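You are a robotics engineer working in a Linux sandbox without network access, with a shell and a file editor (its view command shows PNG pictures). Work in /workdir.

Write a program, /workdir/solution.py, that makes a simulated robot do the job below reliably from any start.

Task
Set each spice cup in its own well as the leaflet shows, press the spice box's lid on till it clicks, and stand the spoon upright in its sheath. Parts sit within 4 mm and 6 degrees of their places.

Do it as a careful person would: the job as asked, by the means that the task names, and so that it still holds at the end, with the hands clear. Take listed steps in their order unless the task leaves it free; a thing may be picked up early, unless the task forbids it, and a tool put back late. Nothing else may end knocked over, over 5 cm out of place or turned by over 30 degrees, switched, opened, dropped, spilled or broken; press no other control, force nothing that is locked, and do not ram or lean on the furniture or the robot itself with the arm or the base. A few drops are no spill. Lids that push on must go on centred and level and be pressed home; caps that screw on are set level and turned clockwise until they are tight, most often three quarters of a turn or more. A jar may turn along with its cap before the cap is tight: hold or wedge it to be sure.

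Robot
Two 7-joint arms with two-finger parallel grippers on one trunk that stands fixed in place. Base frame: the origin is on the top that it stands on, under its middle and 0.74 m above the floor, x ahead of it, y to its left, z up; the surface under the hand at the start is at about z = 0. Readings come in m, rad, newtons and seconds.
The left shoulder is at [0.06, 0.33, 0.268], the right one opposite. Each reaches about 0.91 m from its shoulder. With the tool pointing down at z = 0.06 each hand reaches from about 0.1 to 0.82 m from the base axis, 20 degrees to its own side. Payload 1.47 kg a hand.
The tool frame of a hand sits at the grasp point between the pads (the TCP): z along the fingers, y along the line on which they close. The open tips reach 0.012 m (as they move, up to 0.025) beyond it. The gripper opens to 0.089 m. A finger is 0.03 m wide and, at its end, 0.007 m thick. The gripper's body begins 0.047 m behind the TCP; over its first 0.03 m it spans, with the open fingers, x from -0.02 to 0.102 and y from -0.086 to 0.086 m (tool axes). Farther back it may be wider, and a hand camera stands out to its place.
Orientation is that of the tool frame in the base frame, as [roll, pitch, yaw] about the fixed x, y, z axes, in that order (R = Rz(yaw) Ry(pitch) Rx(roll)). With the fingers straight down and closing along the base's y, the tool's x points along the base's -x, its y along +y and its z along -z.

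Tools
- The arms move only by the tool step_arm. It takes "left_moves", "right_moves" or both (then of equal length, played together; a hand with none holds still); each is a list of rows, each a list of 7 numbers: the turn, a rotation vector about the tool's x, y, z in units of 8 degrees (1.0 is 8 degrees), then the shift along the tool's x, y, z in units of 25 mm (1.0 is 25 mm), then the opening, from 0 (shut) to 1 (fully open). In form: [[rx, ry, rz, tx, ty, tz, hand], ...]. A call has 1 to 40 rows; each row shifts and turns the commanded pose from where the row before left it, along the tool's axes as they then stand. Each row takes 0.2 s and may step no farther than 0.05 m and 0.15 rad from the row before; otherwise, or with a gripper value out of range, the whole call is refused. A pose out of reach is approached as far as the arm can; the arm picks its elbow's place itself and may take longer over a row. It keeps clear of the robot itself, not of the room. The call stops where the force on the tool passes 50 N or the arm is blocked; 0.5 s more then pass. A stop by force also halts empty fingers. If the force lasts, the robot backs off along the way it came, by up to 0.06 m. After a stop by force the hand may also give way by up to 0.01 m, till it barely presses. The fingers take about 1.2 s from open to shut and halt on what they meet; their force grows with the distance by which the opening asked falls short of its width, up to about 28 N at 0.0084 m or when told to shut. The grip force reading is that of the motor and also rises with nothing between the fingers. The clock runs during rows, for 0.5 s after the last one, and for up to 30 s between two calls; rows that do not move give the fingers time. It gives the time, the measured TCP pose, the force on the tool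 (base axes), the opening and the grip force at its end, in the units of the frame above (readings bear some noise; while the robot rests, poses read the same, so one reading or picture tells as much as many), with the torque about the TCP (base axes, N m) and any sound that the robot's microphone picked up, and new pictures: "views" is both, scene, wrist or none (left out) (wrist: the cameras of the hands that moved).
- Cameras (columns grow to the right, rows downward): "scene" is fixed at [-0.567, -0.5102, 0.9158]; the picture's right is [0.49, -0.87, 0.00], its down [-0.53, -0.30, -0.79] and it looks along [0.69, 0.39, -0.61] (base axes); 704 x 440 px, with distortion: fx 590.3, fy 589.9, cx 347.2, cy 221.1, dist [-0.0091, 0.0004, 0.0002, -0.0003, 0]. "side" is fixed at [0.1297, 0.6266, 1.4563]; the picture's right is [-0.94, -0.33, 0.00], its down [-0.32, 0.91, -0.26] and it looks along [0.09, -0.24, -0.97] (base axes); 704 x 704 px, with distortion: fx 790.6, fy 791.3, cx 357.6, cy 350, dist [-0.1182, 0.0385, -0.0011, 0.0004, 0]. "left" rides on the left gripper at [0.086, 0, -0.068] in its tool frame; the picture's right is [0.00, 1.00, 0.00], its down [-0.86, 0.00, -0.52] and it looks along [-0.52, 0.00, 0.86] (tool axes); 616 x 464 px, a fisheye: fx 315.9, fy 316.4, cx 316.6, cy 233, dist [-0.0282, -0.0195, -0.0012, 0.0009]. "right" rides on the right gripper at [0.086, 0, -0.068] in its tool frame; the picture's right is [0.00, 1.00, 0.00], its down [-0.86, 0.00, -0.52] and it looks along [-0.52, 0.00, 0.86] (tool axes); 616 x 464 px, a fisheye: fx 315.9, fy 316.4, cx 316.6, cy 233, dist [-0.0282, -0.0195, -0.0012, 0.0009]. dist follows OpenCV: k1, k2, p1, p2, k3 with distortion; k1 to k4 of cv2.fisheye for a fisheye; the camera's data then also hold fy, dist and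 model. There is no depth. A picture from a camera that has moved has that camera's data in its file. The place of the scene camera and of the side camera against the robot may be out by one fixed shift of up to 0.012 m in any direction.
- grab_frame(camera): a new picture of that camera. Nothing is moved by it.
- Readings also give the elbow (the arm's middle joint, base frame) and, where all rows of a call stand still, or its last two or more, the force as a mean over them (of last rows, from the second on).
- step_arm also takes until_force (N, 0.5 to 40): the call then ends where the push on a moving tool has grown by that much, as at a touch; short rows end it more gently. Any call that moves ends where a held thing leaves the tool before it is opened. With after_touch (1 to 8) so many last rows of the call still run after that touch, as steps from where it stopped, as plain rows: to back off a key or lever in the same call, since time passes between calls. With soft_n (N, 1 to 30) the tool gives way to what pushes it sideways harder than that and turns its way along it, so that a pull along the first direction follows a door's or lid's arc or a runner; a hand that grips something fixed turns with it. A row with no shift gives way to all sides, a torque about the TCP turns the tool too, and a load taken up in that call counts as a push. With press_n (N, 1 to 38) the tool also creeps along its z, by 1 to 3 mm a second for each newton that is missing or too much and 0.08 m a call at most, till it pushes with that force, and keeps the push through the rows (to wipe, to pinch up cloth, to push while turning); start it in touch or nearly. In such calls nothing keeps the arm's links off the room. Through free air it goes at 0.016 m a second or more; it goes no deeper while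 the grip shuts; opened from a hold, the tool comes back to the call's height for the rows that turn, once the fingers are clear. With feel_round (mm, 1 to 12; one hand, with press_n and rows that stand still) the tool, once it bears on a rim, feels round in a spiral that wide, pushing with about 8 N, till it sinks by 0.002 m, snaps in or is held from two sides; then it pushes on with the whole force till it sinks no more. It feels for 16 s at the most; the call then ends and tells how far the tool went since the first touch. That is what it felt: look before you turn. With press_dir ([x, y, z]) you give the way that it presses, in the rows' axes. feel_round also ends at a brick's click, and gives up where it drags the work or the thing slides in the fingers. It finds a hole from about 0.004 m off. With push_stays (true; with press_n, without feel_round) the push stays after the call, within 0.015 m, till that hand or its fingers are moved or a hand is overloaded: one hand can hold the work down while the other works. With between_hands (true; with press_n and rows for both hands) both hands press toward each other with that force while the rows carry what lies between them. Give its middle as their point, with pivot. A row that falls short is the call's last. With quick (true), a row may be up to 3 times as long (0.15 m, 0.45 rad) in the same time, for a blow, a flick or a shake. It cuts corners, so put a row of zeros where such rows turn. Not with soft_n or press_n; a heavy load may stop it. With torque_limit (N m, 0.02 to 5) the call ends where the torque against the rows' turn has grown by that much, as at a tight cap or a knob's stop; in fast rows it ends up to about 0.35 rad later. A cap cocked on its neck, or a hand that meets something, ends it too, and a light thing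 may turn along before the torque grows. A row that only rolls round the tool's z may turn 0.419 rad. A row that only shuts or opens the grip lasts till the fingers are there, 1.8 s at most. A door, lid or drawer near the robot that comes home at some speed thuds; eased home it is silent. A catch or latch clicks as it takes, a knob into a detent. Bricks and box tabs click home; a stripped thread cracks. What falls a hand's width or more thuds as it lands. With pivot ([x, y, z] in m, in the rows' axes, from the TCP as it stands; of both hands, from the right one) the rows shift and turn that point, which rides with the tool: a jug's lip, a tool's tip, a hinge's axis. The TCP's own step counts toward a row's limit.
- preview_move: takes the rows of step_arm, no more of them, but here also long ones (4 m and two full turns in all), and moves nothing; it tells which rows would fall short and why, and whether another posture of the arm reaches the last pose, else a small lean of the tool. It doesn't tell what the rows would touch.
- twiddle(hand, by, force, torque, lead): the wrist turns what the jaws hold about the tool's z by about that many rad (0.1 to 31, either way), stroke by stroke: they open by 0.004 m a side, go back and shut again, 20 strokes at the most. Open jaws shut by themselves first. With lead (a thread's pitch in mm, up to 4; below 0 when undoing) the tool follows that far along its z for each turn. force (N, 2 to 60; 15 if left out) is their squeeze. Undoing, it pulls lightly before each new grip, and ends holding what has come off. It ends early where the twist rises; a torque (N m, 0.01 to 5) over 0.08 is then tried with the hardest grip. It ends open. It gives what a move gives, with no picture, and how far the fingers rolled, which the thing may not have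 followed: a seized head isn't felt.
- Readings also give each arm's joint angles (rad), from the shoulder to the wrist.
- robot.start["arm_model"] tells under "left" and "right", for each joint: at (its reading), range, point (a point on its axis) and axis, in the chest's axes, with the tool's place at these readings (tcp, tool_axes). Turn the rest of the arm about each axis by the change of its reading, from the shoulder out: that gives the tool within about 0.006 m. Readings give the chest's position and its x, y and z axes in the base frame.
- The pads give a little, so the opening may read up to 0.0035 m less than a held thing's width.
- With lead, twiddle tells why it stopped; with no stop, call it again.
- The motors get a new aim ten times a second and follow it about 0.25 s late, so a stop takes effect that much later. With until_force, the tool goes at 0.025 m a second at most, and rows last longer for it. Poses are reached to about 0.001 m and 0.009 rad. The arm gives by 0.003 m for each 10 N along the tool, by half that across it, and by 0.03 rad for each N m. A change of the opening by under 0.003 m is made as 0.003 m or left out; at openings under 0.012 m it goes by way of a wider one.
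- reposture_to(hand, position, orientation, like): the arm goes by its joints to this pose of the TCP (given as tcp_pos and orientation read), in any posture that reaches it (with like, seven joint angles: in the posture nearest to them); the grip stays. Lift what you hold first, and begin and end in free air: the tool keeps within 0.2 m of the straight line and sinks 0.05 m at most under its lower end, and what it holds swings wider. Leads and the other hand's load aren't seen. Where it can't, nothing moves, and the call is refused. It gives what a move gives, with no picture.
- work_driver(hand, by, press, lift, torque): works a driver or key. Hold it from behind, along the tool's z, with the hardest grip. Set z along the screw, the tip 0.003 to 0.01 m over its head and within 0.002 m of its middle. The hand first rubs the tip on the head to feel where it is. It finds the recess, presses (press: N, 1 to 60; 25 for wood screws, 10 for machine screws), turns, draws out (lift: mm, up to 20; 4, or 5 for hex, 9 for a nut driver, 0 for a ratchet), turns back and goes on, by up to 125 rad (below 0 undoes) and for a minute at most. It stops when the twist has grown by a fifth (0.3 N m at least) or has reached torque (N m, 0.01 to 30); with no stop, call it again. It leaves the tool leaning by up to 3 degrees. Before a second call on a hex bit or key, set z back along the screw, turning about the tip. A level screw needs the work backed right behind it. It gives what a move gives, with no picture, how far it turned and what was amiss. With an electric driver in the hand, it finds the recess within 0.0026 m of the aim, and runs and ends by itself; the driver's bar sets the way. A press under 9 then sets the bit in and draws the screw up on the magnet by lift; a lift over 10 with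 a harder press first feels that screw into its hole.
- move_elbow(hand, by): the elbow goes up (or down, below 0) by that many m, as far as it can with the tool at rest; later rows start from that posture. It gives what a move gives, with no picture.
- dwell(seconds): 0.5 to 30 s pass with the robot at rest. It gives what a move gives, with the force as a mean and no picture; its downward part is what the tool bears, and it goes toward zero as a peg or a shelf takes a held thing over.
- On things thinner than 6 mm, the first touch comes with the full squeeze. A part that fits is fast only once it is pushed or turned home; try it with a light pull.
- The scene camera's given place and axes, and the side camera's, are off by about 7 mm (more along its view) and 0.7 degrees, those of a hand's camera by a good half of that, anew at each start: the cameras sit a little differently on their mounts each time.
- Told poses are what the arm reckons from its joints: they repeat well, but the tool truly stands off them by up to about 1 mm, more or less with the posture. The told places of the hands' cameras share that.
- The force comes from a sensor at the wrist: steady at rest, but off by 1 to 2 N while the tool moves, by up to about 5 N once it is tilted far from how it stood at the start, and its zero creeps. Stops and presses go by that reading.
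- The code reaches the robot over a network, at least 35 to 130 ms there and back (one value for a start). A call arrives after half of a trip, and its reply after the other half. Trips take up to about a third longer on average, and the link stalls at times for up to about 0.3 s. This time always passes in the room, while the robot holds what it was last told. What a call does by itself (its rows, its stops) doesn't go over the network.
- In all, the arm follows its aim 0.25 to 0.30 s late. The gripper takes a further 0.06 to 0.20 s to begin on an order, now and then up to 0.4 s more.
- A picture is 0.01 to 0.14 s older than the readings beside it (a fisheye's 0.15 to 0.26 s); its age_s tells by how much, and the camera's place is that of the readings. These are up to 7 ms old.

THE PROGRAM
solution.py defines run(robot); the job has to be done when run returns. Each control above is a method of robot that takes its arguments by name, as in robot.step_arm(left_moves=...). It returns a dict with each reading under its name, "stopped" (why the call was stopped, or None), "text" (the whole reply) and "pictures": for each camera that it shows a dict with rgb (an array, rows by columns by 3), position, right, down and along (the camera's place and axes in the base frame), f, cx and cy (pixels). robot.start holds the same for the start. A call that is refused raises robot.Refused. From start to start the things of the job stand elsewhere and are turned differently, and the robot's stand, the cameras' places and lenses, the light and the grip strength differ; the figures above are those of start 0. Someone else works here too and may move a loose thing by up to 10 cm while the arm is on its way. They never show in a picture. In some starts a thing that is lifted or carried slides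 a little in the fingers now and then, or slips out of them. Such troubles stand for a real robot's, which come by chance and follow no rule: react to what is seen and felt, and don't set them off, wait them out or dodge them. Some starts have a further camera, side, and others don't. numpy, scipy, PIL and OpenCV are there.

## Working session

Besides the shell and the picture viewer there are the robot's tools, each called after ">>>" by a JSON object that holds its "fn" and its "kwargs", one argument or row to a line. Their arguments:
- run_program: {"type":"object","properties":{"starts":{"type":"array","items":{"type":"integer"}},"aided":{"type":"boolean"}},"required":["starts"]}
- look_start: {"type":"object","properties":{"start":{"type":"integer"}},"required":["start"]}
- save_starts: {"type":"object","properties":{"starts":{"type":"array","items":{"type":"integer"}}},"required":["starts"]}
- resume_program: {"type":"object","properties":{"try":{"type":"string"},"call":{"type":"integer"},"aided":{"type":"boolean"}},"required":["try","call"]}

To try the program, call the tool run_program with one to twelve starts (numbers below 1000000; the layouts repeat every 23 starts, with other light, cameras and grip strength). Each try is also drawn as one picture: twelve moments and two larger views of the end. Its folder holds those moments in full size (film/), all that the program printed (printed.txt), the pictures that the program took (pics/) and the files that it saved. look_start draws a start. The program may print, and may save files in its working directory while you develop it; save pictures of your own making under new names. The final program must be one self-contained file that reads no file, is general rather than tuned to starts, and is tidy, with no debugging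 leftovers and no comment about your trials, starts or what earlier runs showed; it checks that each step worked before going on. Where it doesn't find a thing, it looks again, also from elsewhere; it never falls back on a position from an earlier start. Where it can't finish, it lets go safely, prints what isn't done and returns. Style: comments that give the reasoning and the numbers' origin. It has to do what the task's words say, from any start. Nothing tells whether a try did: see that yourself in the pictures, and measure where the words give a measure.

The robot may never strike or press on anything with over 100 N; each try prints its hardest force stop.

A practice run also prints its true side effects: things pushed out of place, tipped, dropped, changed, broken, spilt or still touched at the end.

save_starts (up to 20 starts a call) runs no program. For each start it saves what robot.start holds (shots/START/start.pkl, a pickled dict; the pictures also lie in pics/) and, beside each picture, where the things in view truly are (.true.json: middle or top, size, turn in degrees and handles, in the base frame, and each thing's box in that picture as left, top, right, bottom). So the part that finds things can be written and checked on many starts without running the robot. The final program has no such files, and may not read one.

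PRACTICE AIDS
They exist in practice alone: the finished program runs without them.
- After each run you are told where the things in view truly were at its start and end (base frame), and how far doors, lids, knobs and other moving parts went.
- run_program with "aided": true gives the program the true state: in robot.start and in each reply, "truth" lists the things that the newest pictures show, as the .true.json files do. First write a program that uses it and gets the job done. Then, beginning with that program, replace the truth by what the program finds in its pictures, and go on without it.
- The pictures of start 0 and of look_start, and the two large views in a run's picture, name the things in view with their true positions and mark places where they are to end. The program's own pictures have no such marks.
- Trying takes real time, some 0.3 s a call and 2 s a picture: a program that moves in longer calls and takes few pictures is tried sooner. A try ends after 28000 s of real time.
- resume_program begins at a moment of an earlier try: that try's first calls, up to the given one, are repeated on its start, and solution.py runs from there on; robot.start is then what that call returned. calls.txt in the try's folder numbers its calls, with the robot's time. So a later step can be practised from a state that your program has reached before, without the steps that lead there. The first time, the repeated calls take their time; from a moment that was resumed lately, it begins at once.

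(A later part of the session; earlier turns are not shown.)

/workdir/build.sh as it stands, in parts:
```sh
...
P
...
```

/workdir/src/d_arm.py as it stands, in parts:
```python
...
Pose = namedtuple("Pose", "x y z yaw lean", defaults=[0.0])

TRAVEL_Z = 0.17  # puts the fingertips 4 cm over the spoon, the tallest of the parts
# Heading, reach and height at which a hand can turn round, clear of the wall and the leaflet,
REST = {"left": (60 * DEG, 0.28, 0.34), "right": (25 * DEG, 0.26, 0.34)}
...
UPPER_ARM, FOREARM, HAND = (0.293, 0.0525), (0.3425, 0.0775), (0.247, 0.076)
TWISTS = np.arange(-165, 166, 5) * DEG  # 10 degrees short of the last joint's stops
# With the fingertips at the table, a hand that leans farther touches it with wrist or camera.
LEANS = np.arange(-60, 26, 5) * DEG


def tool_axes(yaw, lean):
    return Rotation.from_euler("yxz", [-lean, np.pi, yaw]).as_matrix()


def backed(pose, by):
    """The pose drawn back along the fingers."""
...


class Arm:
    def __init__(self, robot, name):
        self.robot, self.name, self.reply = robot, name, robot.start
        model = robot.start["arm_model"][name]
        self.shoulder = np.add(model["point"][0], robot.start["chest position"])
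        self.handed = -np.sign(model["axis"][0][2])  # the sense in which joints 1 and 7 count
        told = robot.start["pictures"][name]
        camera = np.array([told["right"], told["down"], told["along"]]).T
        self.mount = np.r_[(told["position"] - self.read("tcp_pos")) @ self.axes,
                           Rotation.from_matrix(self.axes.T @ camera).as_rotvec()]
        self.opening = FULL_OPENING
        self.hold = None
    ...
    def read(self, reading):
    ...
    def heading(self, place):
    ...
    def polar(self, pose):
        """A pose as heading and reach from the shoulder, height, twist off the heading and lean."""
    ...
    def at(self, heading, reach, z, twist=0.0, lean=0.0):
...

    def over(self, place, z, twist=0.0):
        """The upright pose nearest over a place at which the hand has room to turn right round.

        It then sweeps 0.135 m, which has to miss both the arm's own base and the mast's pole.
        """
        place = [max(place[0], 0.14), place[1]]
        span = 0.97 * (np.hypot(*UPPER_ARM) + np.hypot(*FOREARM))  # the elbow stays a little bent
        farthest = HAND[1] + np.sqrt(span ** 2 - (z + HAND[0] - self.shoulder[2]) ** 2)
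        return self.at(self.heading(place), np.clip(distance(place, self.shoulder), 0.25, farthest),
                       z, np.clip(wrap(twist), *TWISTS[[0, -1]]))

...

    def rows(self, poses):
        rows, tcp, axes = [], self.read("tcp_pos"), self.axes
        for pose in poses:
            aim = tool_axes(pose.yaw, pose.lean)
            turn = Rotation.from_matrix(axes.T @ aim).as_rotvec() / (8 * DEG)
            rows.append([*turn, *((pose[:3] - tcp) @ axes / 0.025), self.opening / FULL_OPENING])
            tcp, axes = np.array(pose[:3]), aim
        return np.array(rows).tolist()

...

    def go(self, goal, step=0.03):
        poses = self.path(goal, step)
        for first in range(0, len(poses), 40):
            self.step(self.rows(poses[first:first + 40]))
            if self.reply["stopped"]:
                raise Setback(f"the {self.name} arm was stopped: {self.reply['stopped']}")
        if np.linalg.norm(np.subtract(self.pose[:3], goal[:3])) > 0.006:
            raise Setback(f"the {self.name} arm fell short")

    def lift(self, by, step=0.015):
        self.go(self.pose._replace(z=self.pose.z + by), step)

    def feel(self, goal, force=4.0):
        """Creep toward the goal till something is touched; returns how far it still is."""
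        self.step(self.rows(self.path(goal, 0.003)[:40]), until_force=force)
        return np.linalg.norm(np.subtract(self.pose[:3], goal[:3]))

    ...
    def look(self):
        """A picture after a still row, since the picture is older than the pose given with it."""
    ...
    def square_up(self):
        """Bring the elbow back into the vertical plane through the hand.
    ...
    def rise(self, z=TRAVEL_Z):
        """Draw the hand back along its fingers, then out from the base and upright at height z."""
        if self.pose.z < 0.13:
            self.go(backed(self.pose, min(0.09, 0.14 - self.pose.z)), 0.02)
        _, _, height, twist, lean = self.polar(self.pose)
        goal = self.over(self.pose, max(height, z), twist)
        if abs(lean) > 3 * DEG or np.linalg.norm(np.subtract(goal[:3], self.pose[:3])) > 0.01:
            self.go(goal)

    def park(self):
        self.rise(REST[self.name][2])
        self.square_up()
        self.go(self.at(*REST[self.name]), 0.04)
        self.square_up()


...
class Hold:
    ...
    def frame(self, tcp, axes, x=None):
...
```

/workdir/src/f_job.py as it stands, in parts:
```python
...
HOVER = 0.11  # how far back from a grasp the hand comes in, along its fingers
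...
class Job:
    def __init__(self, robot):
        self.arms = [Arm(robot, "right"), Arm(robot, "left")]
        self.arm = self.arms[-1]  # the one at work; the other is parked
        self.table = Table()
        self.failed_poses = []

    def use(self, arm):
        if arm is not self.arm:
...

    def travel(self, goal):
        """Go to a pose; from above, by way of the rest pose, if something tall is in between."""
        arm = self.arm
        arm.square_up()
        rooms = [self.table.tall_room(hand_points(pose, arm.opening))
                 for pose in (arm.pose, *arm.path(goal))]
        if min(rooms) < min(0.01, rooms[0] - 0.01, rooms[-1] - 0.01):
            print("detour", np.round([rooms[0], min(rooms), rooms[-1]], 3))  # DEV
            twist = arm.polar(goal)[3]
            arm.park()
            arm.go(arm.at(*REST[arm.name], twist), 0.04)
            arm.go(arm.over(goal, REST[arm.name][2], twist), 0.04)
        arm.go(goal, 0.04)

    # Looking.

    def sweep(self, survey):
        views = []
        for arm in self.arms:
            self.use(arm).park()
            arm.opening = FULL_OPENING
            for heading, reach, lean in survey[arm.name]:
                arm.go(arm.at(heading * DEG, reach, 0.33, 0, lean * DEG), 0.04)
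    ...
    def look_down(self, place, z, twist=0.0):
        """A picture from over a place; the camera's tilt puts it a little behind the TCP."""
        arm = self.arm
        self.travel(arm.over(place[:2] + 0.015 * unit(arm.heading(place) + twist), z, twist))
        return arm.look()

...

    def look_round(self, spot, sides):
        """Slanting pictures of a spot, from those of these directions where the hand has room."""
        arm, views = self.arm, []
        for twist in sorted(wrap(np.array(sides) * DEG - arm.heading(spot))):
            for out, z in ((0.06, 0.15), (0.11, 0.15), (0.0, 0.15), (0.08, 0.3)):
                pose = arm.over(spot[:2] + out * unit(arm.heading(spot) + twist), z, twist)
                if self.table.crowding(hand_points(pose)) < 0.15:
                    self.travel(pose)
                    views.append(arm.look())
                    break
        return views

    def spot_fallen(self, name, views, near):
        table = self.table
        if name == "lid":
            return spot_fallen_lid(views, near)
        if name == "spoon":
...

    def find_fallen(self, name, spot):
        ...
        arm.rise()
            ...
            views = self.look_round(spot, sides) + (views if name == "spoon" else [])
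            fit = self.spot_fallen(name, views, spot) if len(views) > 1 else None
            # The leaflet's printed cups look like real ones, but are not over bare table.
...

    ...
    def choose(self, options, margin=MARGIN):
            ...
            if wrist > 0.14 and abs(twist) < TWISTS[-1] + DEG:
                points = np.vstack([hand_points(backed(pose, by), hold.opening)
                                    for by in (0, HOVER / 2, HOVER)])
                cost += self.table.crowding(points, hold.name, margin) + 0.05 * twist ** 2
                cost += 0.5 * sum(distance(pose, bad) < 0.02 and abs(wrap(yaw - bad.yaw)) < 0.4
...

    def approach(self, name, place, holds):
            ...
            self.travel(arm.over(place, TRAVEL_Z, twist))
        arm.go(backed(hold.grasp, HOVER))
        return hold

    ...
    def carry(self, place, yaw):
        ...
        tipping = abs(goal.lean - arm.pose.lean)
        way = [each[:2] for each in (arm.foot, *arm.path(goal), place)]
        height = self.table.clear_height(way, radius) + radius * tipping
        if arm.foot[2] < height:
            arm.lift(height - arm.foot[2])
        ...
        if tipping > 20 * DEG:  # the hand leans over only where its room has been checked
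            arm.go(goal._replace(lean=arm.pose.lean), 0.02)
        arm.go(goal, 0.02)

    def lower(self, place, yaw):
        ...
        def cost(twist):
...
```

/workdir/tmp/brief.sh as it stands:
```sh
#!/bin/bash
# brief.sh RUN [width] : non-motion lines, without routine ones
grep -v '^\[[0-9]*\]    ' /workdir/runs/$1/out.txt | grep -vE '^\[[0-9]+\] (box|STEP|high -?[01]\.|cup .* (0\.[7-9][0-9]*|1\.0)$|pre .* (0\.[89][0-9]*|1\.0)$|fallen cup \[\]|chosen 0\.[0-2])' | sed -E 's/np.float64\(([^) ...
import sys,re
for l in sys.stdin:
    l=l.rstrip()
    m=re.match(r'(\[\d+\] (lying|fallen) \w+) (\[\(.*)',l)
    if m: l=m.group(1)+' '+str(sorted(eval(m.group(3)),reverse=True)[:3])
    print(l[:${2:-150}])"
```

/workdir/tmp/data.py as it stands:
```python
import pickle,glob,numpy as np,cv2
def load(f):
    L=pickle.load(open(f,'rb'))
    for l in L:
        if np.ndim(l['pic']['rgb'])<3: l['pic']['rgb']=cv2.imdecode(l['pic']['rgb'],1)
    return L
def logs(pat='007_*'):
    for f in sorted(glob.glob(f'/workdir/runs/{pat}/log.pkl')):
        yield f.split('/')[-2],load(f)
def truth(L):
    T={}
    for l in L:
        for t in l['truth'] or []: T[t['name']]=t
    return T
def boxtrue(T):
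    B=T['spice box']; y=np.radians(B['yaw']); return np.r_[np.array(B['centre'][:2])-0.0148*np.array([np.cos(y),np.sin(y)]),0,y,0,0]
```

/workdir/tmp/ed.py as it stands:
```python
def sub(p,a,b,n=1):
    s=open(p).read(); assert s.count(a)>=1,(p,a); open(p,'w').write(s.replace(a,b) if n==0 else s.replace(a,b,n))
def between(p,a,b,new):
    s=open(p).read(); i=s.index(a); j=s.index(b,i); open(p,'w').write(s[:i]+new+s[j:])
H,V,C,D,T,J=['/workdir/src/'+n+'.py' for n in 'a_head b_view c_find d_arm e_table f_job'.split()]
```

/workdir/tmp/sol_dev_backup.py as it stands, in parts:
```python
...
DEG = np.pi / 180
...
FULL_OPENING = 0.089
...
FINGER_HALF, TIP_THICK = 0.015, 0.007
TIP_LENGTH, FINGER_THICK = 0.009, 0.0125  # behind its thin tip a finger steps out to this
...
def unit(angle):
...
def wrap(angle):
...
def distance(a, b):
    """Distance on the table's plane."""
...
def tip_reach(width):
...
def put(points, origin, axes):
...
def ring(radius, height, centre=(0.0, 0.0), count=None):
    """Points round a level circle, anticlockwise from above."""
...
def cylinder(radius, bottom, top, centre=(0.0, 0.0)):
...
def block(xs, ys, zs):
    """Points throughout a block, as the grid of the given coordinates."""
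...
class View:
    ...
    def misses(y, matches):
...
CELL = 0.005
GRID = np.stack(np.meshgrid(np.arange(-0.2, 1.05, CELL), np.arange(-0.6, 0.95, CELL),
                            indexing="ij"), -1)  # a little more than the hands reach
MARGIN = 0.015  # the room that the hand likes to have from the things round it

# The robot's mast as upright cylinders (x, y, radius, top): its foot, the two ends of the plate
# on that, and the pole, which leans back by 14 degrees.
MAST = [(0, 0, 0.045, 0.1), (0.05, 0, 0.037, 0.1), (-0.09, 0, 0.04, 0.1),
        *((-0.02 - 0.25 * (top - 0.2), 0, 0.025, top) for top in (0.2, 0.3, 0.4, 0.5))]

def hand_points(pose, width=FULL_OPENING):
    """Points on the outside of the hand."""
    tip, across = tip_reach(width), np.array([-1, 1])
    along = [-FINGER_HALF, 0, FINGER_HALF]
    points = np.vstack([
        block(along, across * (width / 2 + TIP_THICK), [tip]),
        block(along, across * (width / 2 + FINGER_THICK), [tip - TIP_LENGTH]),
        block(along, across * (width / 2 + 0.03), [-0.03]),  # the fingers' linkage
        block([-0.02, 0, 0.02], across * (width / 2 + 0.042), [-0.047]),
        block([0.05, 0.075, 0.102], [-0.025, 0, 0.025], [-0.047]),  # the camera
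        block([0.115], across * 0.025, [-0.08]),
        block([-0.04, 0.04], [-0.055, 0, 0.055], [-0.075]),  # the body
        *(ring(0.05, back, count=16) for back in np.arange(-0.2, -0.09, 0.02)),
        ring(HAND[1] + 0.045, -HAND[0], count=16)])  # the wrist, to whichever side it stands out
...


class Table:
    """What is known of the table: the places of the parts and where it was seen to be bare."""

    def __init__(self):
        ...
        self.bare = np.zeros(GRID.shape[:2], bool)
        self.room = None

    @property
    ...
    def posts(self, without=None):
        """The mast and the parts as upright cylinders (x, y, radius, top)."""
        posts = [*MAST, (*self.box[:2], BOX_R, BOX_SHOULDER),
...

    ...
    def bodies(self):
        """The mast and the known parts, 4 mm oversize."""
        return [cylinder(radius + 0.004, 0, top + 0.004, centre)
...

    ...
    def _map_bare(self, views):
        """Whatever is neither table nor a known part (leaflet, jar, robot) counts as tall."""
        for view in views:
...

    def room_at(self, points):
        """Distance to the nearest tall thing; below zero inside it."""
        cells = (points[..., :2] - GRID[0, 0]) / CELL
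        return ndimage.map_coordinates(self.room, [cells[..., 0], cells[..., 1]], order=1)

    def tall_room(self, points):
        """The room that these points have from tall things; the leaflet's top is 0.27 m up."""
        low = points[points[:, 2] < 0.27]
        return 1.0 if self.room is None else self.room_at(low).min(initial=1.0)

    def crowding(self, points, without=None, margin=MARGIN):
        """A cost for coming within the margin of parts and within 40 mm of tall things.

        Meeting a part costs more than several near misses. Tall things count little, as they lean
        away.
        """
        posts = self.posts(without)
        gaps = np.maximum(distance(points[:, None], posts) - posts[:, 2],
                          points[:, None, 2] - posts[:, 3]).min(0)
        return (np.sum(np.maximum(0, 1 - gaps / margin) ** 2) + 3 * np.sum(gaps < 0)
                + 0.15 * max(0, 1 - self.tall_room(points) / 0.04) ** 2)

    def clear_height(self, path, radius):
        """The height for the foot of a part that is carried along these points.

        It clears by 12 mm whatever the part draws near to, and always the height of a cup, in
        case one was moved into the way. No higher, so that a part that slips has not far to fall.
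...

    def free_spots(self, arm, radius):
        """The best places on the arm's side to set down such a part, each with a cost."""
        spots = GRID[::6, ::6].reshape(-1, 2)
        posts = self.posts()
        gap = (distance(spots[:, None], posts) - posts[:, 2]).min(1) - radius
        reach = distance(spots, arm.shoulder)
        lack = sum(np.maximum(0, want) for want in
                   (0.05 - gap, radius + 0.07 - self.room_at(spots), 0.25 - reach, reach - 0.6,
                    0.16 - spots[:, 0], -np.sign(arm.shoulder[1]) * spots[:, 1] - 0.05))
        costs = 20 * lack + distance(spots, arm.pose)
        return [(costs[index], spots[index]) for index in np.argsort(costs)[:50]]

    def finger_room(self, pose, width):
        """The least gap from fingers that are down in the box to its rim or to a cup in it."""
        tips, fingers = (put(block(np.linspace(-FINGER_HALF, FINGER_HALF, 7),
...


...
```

View /workdir/tmp/a.png

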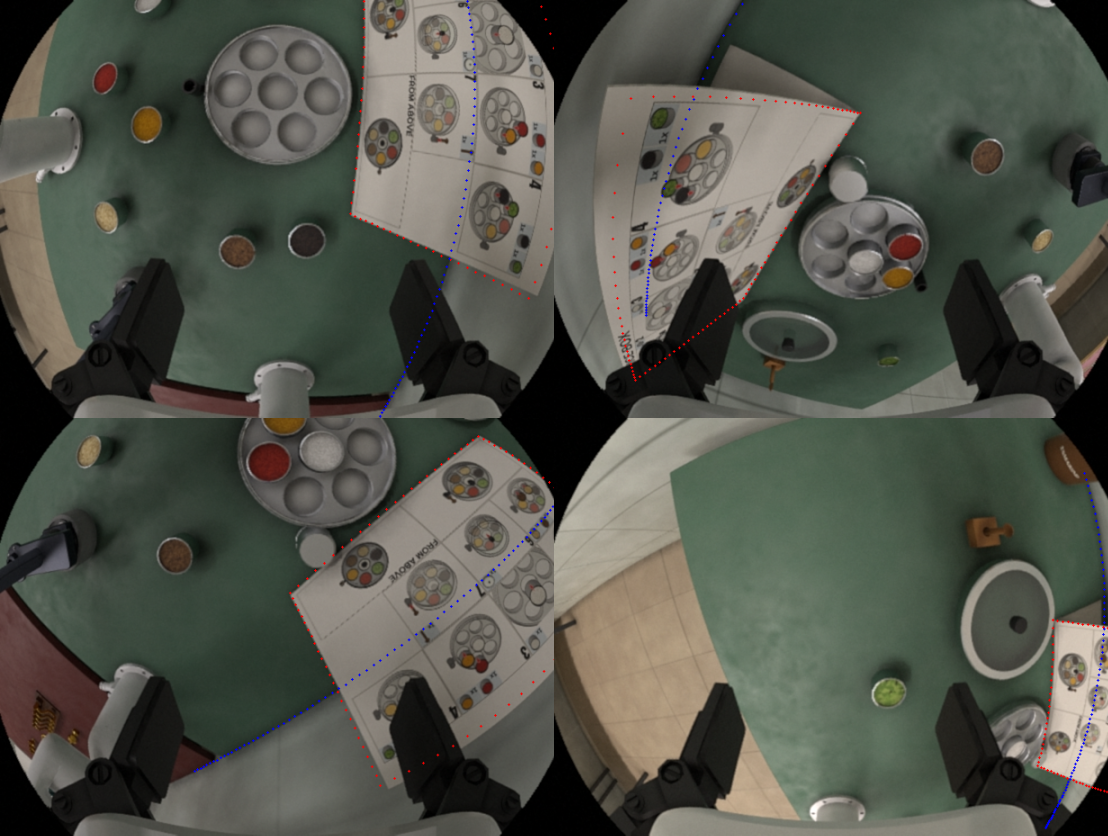

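```bash
cd /workdir; cp -r src src_v3; PYTHONPATH=tmp python - <<'E'
from ed import *
# ---- table
between(T,"# The robot's mast as upright","class Table:",'''# The robot's own parts as upright cylinders (x, y, radius, top): the arms' bases, the foot of its
# mast, the two ends of the plate on that, and the pole, which leans back by 14 degrees.
ROBOT = [(0.06, 0.33, 0.06, 0.33), (0.06, -0.33, 0.06, 0.33),
         (0, 0, 0.045, 0.1), (0.05, 0, 0.037, 0.1), (-0.09, 0, 0.04, 0.1),
         *((-0.02 - 0.25 * (top - 0.2), 0, 0.025, top) for top in (0.2, 0.3, 0.4, 0.5))]


''')
sub(T,"[*MAST,","[*ROBOT,")
sub(T,'"""The mast and the parts as','"""The robot and the parts as')
sub(T,'"""The mast and the known parts','"""The robot and the known parts')
sub(T,"        self.room = None\n","        self.room = np.ones(GRID.shape[:2])\n")
sub(T,'"""Whatever is neither table nor a known part (leaflet, jar, robot) counts as tall."""','"""Map where there is table or a known part, and how far that is from anything else."""')
between(T,"    def room_at(","    def clear_height(",'''    def room_at(self, points):
        """Distance to the nearest unknown thing or to the table's edge; below zero beyond that."""
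        cells = (points[..., :2] - GRID[0, 0]) / CELL
        return ndimage.map_coordinates(self.room, [cells[..., 0], cells[..., 1]], order=1)

    def tall_room(self, points):
        """The least room that these points have from the wall and from the leaflet.

        The leaflet is whatever hides the table within 0.25 m of the wall. It is 0.27 m high and
        leans back by 1 in 2, so a point is before it if the table is bare down that slope.
        """
        flat, z = points[:, :2], points[:, 2]
        wall = WALL - flat @ TO_WALL
        leaflet = np.max([wall - 0.25, z - 0.27, self.room_at(flat),
                          0.9 * self.room_at(flat - z[:, None] / 2 * TO_WALL)], 0)
        return min(wall.min(), leaflet.min())

    def crowding(self, points, without=None, margin=MARGIN):
        """A cost for coming within the margin of things; meeting one outweighs some near misses."""
        posts = self.posts(without)
        gaps = np.maximum(distance(points[:, None], posts) - posts[:, 2],
                          points[:, None, 2] - posts[:, 3]).min(0)
        gaps = np.append(gaps, self.tall_room(points))
        return np.sum(np.maximum(0, 1 - gaps / margin) ** 2) + 3 * np.sum(gaps < 0)

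''')
sub(T,"MARGIN = 0.015  # the room that the hand likes to have from the things round it\n","")
between(T,"    def free_spots(","    def finger_room(",'''    def free_spots(self, arm, radius):
        """The best places to set down such a part and take it again, each with a cost."""
        spots = GRID[::6, ::6].reshape(-1, 2)
        posts = self.posts()
        gap = (distance(spots[:, None], posts) - posts[:, 2]).min(1) - radius
        reach = distance(spots, arm.shoulder)
        lack = sum(np.maximum(0, want) for want in
                   (0.05 - gap, radius + 0.07 - self.room_at(spots), spots @ TO_WALL + 0.27 - WALL,
                    0.25 - reach, reach - 0.6, 0.16 - spots[:, 0],
                    -np.sign(arm.shoulder[1]) * spots[:, 1] - 0.05))
        costs = 20 * lack + distance(spots, arm.pose)
        return [(costs[index], spots[index]) for index in np.argsort(costs)[:50]]

''')
# ---- arm
sub(D,"TRAVEL_Z = 0.17 ",'''# The robot is fixed at 45 degrees to the wall behind the table. These are the direction of that
# wall and its distance, less 15 mm for the socket on it.
TO_WALL, WALL = unit(-45 * DEG), 0.54
MARGIN = 0.015  # the room that the hand likes to have from the things round it
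TRAVEL_Z = 0.17 ''')
sub(D,'''class Arm:
    def __init__(self, robot, name):
        self.robot, self.name, self.reply = robot, name, robot.start
''','''def hand_points(pose, width=FULL_OPENING):
    """Points on the outside of the hand."""
    tip, across = tip_reach(width), np.array([-1, 1])
    along = [-FINGER_HALF, 0, FINGER_HALF]
    fingers = [block(along, across * (width / 2 + out), [z]) for out, z in
               ((TIP_THICK, tip), (FINGER_THICK, tip - TIP_LENGTH), (0.03, -0.03), (0.042, -0.047))]
    return put(np.vstack([*fingers, HAND_BODY]), np.array(pose[:3]), tool_axes(pose.yaw, pose.lean))


class Arm:
    def __init__(self, robot, name, table):
        self.robot, self.name, self.table, self.reply = robot, name, table, robot.start
''')
sub(D,'''LEANS = np.arange(-60, 26, 5) * DEG
''','''LEANS = np.arange(-60, 26, 5) * DEG
HAND_BODY = np.vstack([
    block([0.05, 0.075, 0.102], [-0.025, 0, 0.025], [-0.047]),  # the camera
    block([0.115], [-0.025, 0.025], [-0.08]),
    block([-0.04, 0.04], [-0.055, 0, 0.055], [-0.075]),  # the gripper's body
    *(ring(0.05, back, count=16) for back in np.arange(-0.2, -0.09, 0.02)),
    ring(HAND[1] + 0.045, -HAND[0], count=16)])  # the wrist, to whichever side it stands out
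''')
between(D,"    def over(self","    def rows(self",'''    def room(self, *poses):
        """The least room that the hand and its load have from tall things at these poses."""
        points = [hand_points(pose, self.opening) for pose in poses]
        if self.hold:
            points += [put(cylinder(self.hold.part.radius, 0, self.hold.part.height),
                           *self.hold.frame(np.array(pose[:3]), tool_axes(pose.yaw, pose.lean)))
                       for pose in poses]
        return self.table.tall_room(np.vstack(points))

    def roomy(self, pose, off_wall=0.0):
        """The nearest pose at which the hand can turn right round, drawn back so far from the wall.

        It then sweeps 0.135 m, which has to miss both the arm's own base and the mast's pole.
        """
        place = np.maximum(pose[:2] - off_wall * TO_WALL, [0.14, -np.inf])
        span = 0.97 * (np.hypot(*UPPER_ARM) + np.hypot(*FOREARM))  # the elbow stays a little bent
        farthest = HAND[1] + np.sqrt(span ** 2 - (pose.z + HAND[0] - self.shoulder[2]) ** 2)
        return self.at(self.heading(place), np.clip(distance(place, self.shoulder), 0.25, farthest),
                       pose.z, np.clip(self.polar(pose)[3], *TWISTS[[0, -1]]), pose.lean)

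    def over(self, place, z, twist=0.0):
        """The upright pose nearest over a place that is clear of tall things."""
        pose = Pose(*place[:2], z, self.heading(place) + twist)
        return max((self.roomy(pose, by) for by in np.arange(0, 0.25, 0.02)),
                   key=lambda pose: min(self.room(pose), MARGIN))

    def path(self, *goals, step=0.03):
        """Poses through the goals, on arcs round the arm's base and without winding the wrist."""
        poses, start = [], self.polar(self.pose)
        wound = self.handed * self.read("joint angles")[6]
        start[3] = wound + wrap(start[3] - wound)
        for end in map(self.polar, goals):
            way = end - start
            length = np.linalg.norm([way[0] * max(start[1], end[1]), way[1], way[2]])
            count = int(np.ceil(max(1, length / step, np.hypot(way[0] + way[3], way[4]) / 0.12)))
            poses += [self.at(*(start + way * part)) for part in np.arange(1, count + 1) / count]
            start = end
        return poses

    def route(self, goal):
        """The goal, after a detour away from the wall if the way is tighter than its two ends."""
        enough = min(MARGIN, self.room(self.pose, goal)) - 0.005
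        if self.room(*self.path(goal)) >= enough:
            return [goal]
        routes = [[goal], *([self.roomy(self.pose, by), self.roomy(goal, by), goal]
                            for by in np.arange(0.04, 0.25, 0.04))]
        print("detour", round(enough, 3), [round(float(self.room(*self.path(*route))), 3) for route in routes])  # DEV
        return max(routes, key=lambda route: min(self.room(*self.path(*route)), enough))

''')
sub(D,"        poses = self.path(goal, step)\n","        poses = self.path(*self.route(goal), step=step)\n")
sub(D,"self.path(goal, 0.003)","self.path(goal, step=0.003)")
# ---- job
sub(J,'''        self.arms = [Arm(robot, "right"), Arm(robot, "left")]
        self.arm = self.arms[-1]  # the one at work; the other is parked
        self.table = Table()
''','''        self.table = Table()
        self.arms = [Arm(robot, side, self.table) for side in ("right", "left")]
        self.arm = self.arms[-1]  # the one at work; the other is parked
''')
between(J,"    def travel(self","    # Looking.","")
sub(D,'''    def lift(self''','''    def travel(self, goal):
        self.square_up()
        self.go(goal, 0.04)

    def lift(self''')
sub(D,'''        self.square_up()
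        self.go(self.at(*REST[self.name]), 0.04)
''','''        self.travel(self.at(*REST[self.name]))
''')
sub(J,"self.travel(","arm.travel(",0)
sub(J,'''        arm.travel(min((arm.over(place, TRAVEL_Z, twist * DEG) for twist in (0, 80, -80, 160)),
                        key=lambda pose: max(0.1, self.table.crowding(hand_points(pose)))))
''','''        arm.travel(arm.over(place, TRAVEL_Z))
''')
between(J,"    def look_round(","    def spot_fallen(",'''    def look_round(self, spot, sides):
        """Slanting pictures of a spot from these directions."""
        arm, views = self.arm, []
        for twist in sorted(wrap(np.array(sides) * DEG - arm.heading(spot))):
            arm.travel(arm.over(spot[:2] + 0.06 * unit(arm.heading(spot) + twist), 0.15, twist))
            views.append(arm.look())
        return views

''')
sub(J," if len(views) > 1 else None","")
sub(J,'''                points = np.vstack([hand_points(backed(pose, by), hold.opening)
                                    for by in (0, HOVER / 2, HOVER)])
                cost +=''','''                poses = [backed(pose, by) for by in (0, HOVER / 2, HOVER)]
                if arm.hold:  # it is brought there at the lean that it has
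                    poses.append(pose._replace(z=pose.z + 0.06, lean=arm.pose.lean))
                points = np.vstack([hand_points(each, hold.opening) for each in poses])
                if self.table.tall_room(points) < -0.005:  # as much as the map may be out
                    continue
                cost +=''')
sub(J,'''        way = [each[:2] for each in (arm.foot, *arm.path(goal), place)]
        height = self.table.clear_height(way, radius) + radius * tipping
''','''        way = [arm.foot, *arm.path(goal), *arm.path(*arm.route(goal)), place]
        height = self.table.clear_height([each[:2] for each in way], radius) + radius * tipping
''')
E
grep -n "hand_points\|MAST\|self.travel" src/*.py | cut -c1-140; ./build.sh dev 029_start108 173
```

```text
src/d_arm.py:38:def hand_points(pose, width=FULL_OPENING):
src/d_arm.py:93:        points = [hand_points(pose, self.opening) for pose in poses]
src/d_arm.py:231:        self.travel(self.at(*REST[self.name]))
src/f_job.py:179:                points = np.vstack([hand_points(each, hold.opening) for each in poses])
src/f_job.py:360:            points = hand_points(pose, CUP_RELEASE)
[0, 44, 68, 75, 110, 136, 157, 173, 276, 380, 411, 413]
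1859 solution.py
```

```bash
cd /workdir; PYTHONPATH=tmp python - <<'E'
from ed import *
import re
sub(D,'''    def go(self, goal, step=0.03):
        poses = self.path(*self.route(goal), step=step)
''','''    def go(self, goal, step=0.03, detour=False):
        poses = self.path(*(self.route(goal) if detour else [goal]), step=step)
''')
sub(D,"        self.square_up()\n        self.go(goal, 0.04)\n","        self.square_up()\n        self.go(goal, 0.04, detour=True)\n")
sub(D,"> 0.01:\n            self.go(goal)\n","> 0.01:\n            self.go(goal, detour=True)\n")
sub(J,"        arm.go(backed(hold.grasp, HOVER))\n","        arm.go(backed(hold.grasp, HOVER), detour=True)\n")
sub(J,'''            arm.go(goal._replace(lean=arm.pose.lean), 0.02)
        arm.go(goal, 0.02)
''','''            arm.go(goal._replace(lean=arm.pose.lean), 0.02, detour=True)
        arm.go(goal, 0.02, detour=tipping <= 20 * DEG)
''')
E
./build.sh dev 029_start108 173
```

```text
[0, 44, 68, 75, 110, 136, 157, 173, 276, 380, 411, 413]
1859 solution.py
```

>>> {"fn": "resume_program", "kwargs": {
  "try": "029_start108",
  "call": 173,
  "aided": true
}}

```text
start 108: the program ran to its end; ended at 638 s after 185 calls; force stops 0; side effects: none; picture: runs/032_start108/film.png
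truly, at the start (base frame, m): spice box middle [0.391, 0.103, 0.02], turned 135.0 degrees; salt cup middle [0.359, 0.357, 0.021], turned 127.0 degrees; turmeric cup middle [0.234, 0.184, 0.021], turned 146.0 degrees; chilli cup middle [0.225, 0.303, 0.021], turned -79.0 degrees; cardamom cup middle [0.395, 0.431, 0.021], turned -148.0 degrees; mustard seed cup middle [0.299, -0.094, 0.021], turned -135.0 degrees; coriander cup middle [0.074, 0.138, 0.021], turned 98.0 degrees; cumin cup middle [0.211, -0.043, 0.021], turned -52.0 degrees; spice spoon middle [0.687, 0.429, 0.055], turned -137.0 degrees; spice box lid middle [0.598, 0.3, 0.027], turned -135.0 degrees; leaflet middle [0.585, -0.033, 0.133], turned -134.0 degrees
truly, at the end (base frame, m): spice box middle [0.391, 0.103, 0.02], turned 135.0 degrees; salt cup middle [0.402, 0.093, 0.025], turned 111.0 degrees; turmeric cup middle [0.356, 0.137, 0.025], turned 112.0 degrees; chilli cup middle [0.34, 0.076, 0.025], turned -77.0 degrees; cardamom cup middle [0.385, 0.03, 0.025], turned 88.0 degrees; mustard seed cup middle [0.447, 0.048, 0.025], turned -58.0 degrees; coriander cup middle [0.463, 0.109, 0.025], turned -159.0 degrees; cumin cup middle [0.418, 0.154, 0.025], turned -66.0 degrees; spice spoon middle [0.315, 0.178, 0.055], turned 135.0 degrees; spice box lid middle [0.401, 0.093, 0.049], turned -166.0 degrees; second socket switch middle [0.316, -0.458, 0.407], turned to -7.0 degrees (shut -7.0, open 7.0)
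truly, parts that move: second socket switch turns from -7 (shut) to 7 (open) degrees: -7 at the start, -7 to -7 on the way, -7 at the end
cpu 15  0 setbacks
```

```bash
cd /workdir; tmp/brief.sh $(ls runs | tail -1) 170 | head -60
```

```text
[179] strays []
[188] fallen cup [(1.81, 0.96, 0.98, 0), (1.81, 0.96, 0.98, 0), (1.79, 0.95, 0.98, 0)]
[188] MOVED fallen mustard seed [0.4472 0.0475 0.0245] 0 0.96
[197] fallen cup [(1.56, 0.89, 1.0, 1), (1.53, 0.88, 1.0, 1), (1.53, 0.88, 1.0, 1)]
[197] MOVED fallen mustard seed [0.4467 0.0477 0.024 ] 1 0.89
[257] chosen 0.4 30 10 0.0 0.07
[305] detour 0.01 [0.01, 0.033, 0.033, 0.033, 0.033, 0.033, 0.033]
[308] hold lid [ 0.2 -0.  -0.5  0.  -6.   0.4] 0.7 1.0
[310] hold lid [-0.1 -0.2 -0.   0.  -7.4  0.9] 0.69 1.0
[318] lid [-0.   0.  -0.1  0.  -0.6  3.4] 0.8977777777777778
[322] press 20 snap -0.0010000000000000009
[326] lid [-0.   0.  -1.6  0.  -1.1  3.1] 0.8849557522123894
[332] stand [0.6869285  0.42874113 0.         3.87432408 0.         0.        ] 0.9799457553046712
[344] hold spoon [  0.2   0.1   0.4   0.   -1.5 -33.5] 0.93 1.0
[346] hold spoon [-0.   0.1  0.6  0.  -2.2 -7.4] 0.92 0.95
[355] spoon [-0.2  0.4 -0.2 20.   1.7  1.9] 0.95 0.64
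```

```bash
cd /workdir; sed -n 1,6p runs/032_start108/out.txt | cut -c1-200; sed -n 1,3p runs/031_start108/out.txt | cut -c1-200; tail -n +172 runs/032_start108/calls.txt | head -4 | cut -c1-250; cd tmp; python judge.py 032
```

```text
[173] STEP 5
[174]    seat_cup/fetch/search/look_near/rise/go r t=304.0 p=[0.4465, 0.0475, 0.14] w=0.0503 F=[0.2, 0.0, 0.2] J=[0.7, 0.3, 0.1, 1.9, -0.0, 0.9, -1.4]  
[175]    seat_cup/fetch/search/look_near/rise/go r t=306.0 p=[0.4462, 0.0473, 0.3298] w=0.0503 F=[-0.3, -0.2, 0.0] J=[0.7, 0.2, 0.1, 1.5, -0.0, 1.4, -1.4]  
[176]    seat_cup/fetch/search/look_near/look_down/travel/go r t=310.5 p=[0.377, -0.0342, 0.3298] w=0.0887 F=[0.4, -0.1, 0.2] J=[0.7, -0.2, 0.1, 1.9, 0.0, 1.4, 0.8]  
[177]    seat_cup/fetch/search/look_near/look_down/look r t=311.3 p=[0.3769, -0.0342, 0.3296] w=0.0887 F=[0.3, 0.1, 0.5] J=[0.7, -0.2, 0.1, 1.9, 0.0, 1.4, 0.8]  
[178]    seat_cup/fetch/search/look_near/look_down/travel/go r t=314.8 p=[0.3614, -0.0186, 0.3295] w=0.0887 F=[0.3, -0.1, 0.0] J=[0.8, -0.2, 0.0, 1.9, -0.0, 1.4, -0.8]  
[173] STEP 5
[174]    seat_cup/fetch/search/look_near/rise/go r t=302.1 p=[0.3607, -0.0335, 0.1399] w=0.0272 F=[0.2, 0.1, 0.0] J=[0.7, -0.0, 0.1, 2.4, 0.0, 0.8, -0.6]  
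[175]    seat_cup/fetch/search/look_near/rise/go r t=304.1 p=[0.3615, -0.0331, 0.331] w=0.0272 F=[0.3, 0.1, 0.0] J=[0.7, -0.2, 0.1, 1.9, 0.0, 1.4, -0.6]  
172 299.4 s step_arm
173 302.5 s step_arm
174 304.0 s step_arm
175 306.0 s step_arm
032_start108 cups [0.8 0.  4. ] lid 0.7 0 0.022 spoon 0.9 0 0.004 0
```

```bash
cd /workdir
./build.sh dev
```

```text
1859 solution.py
```

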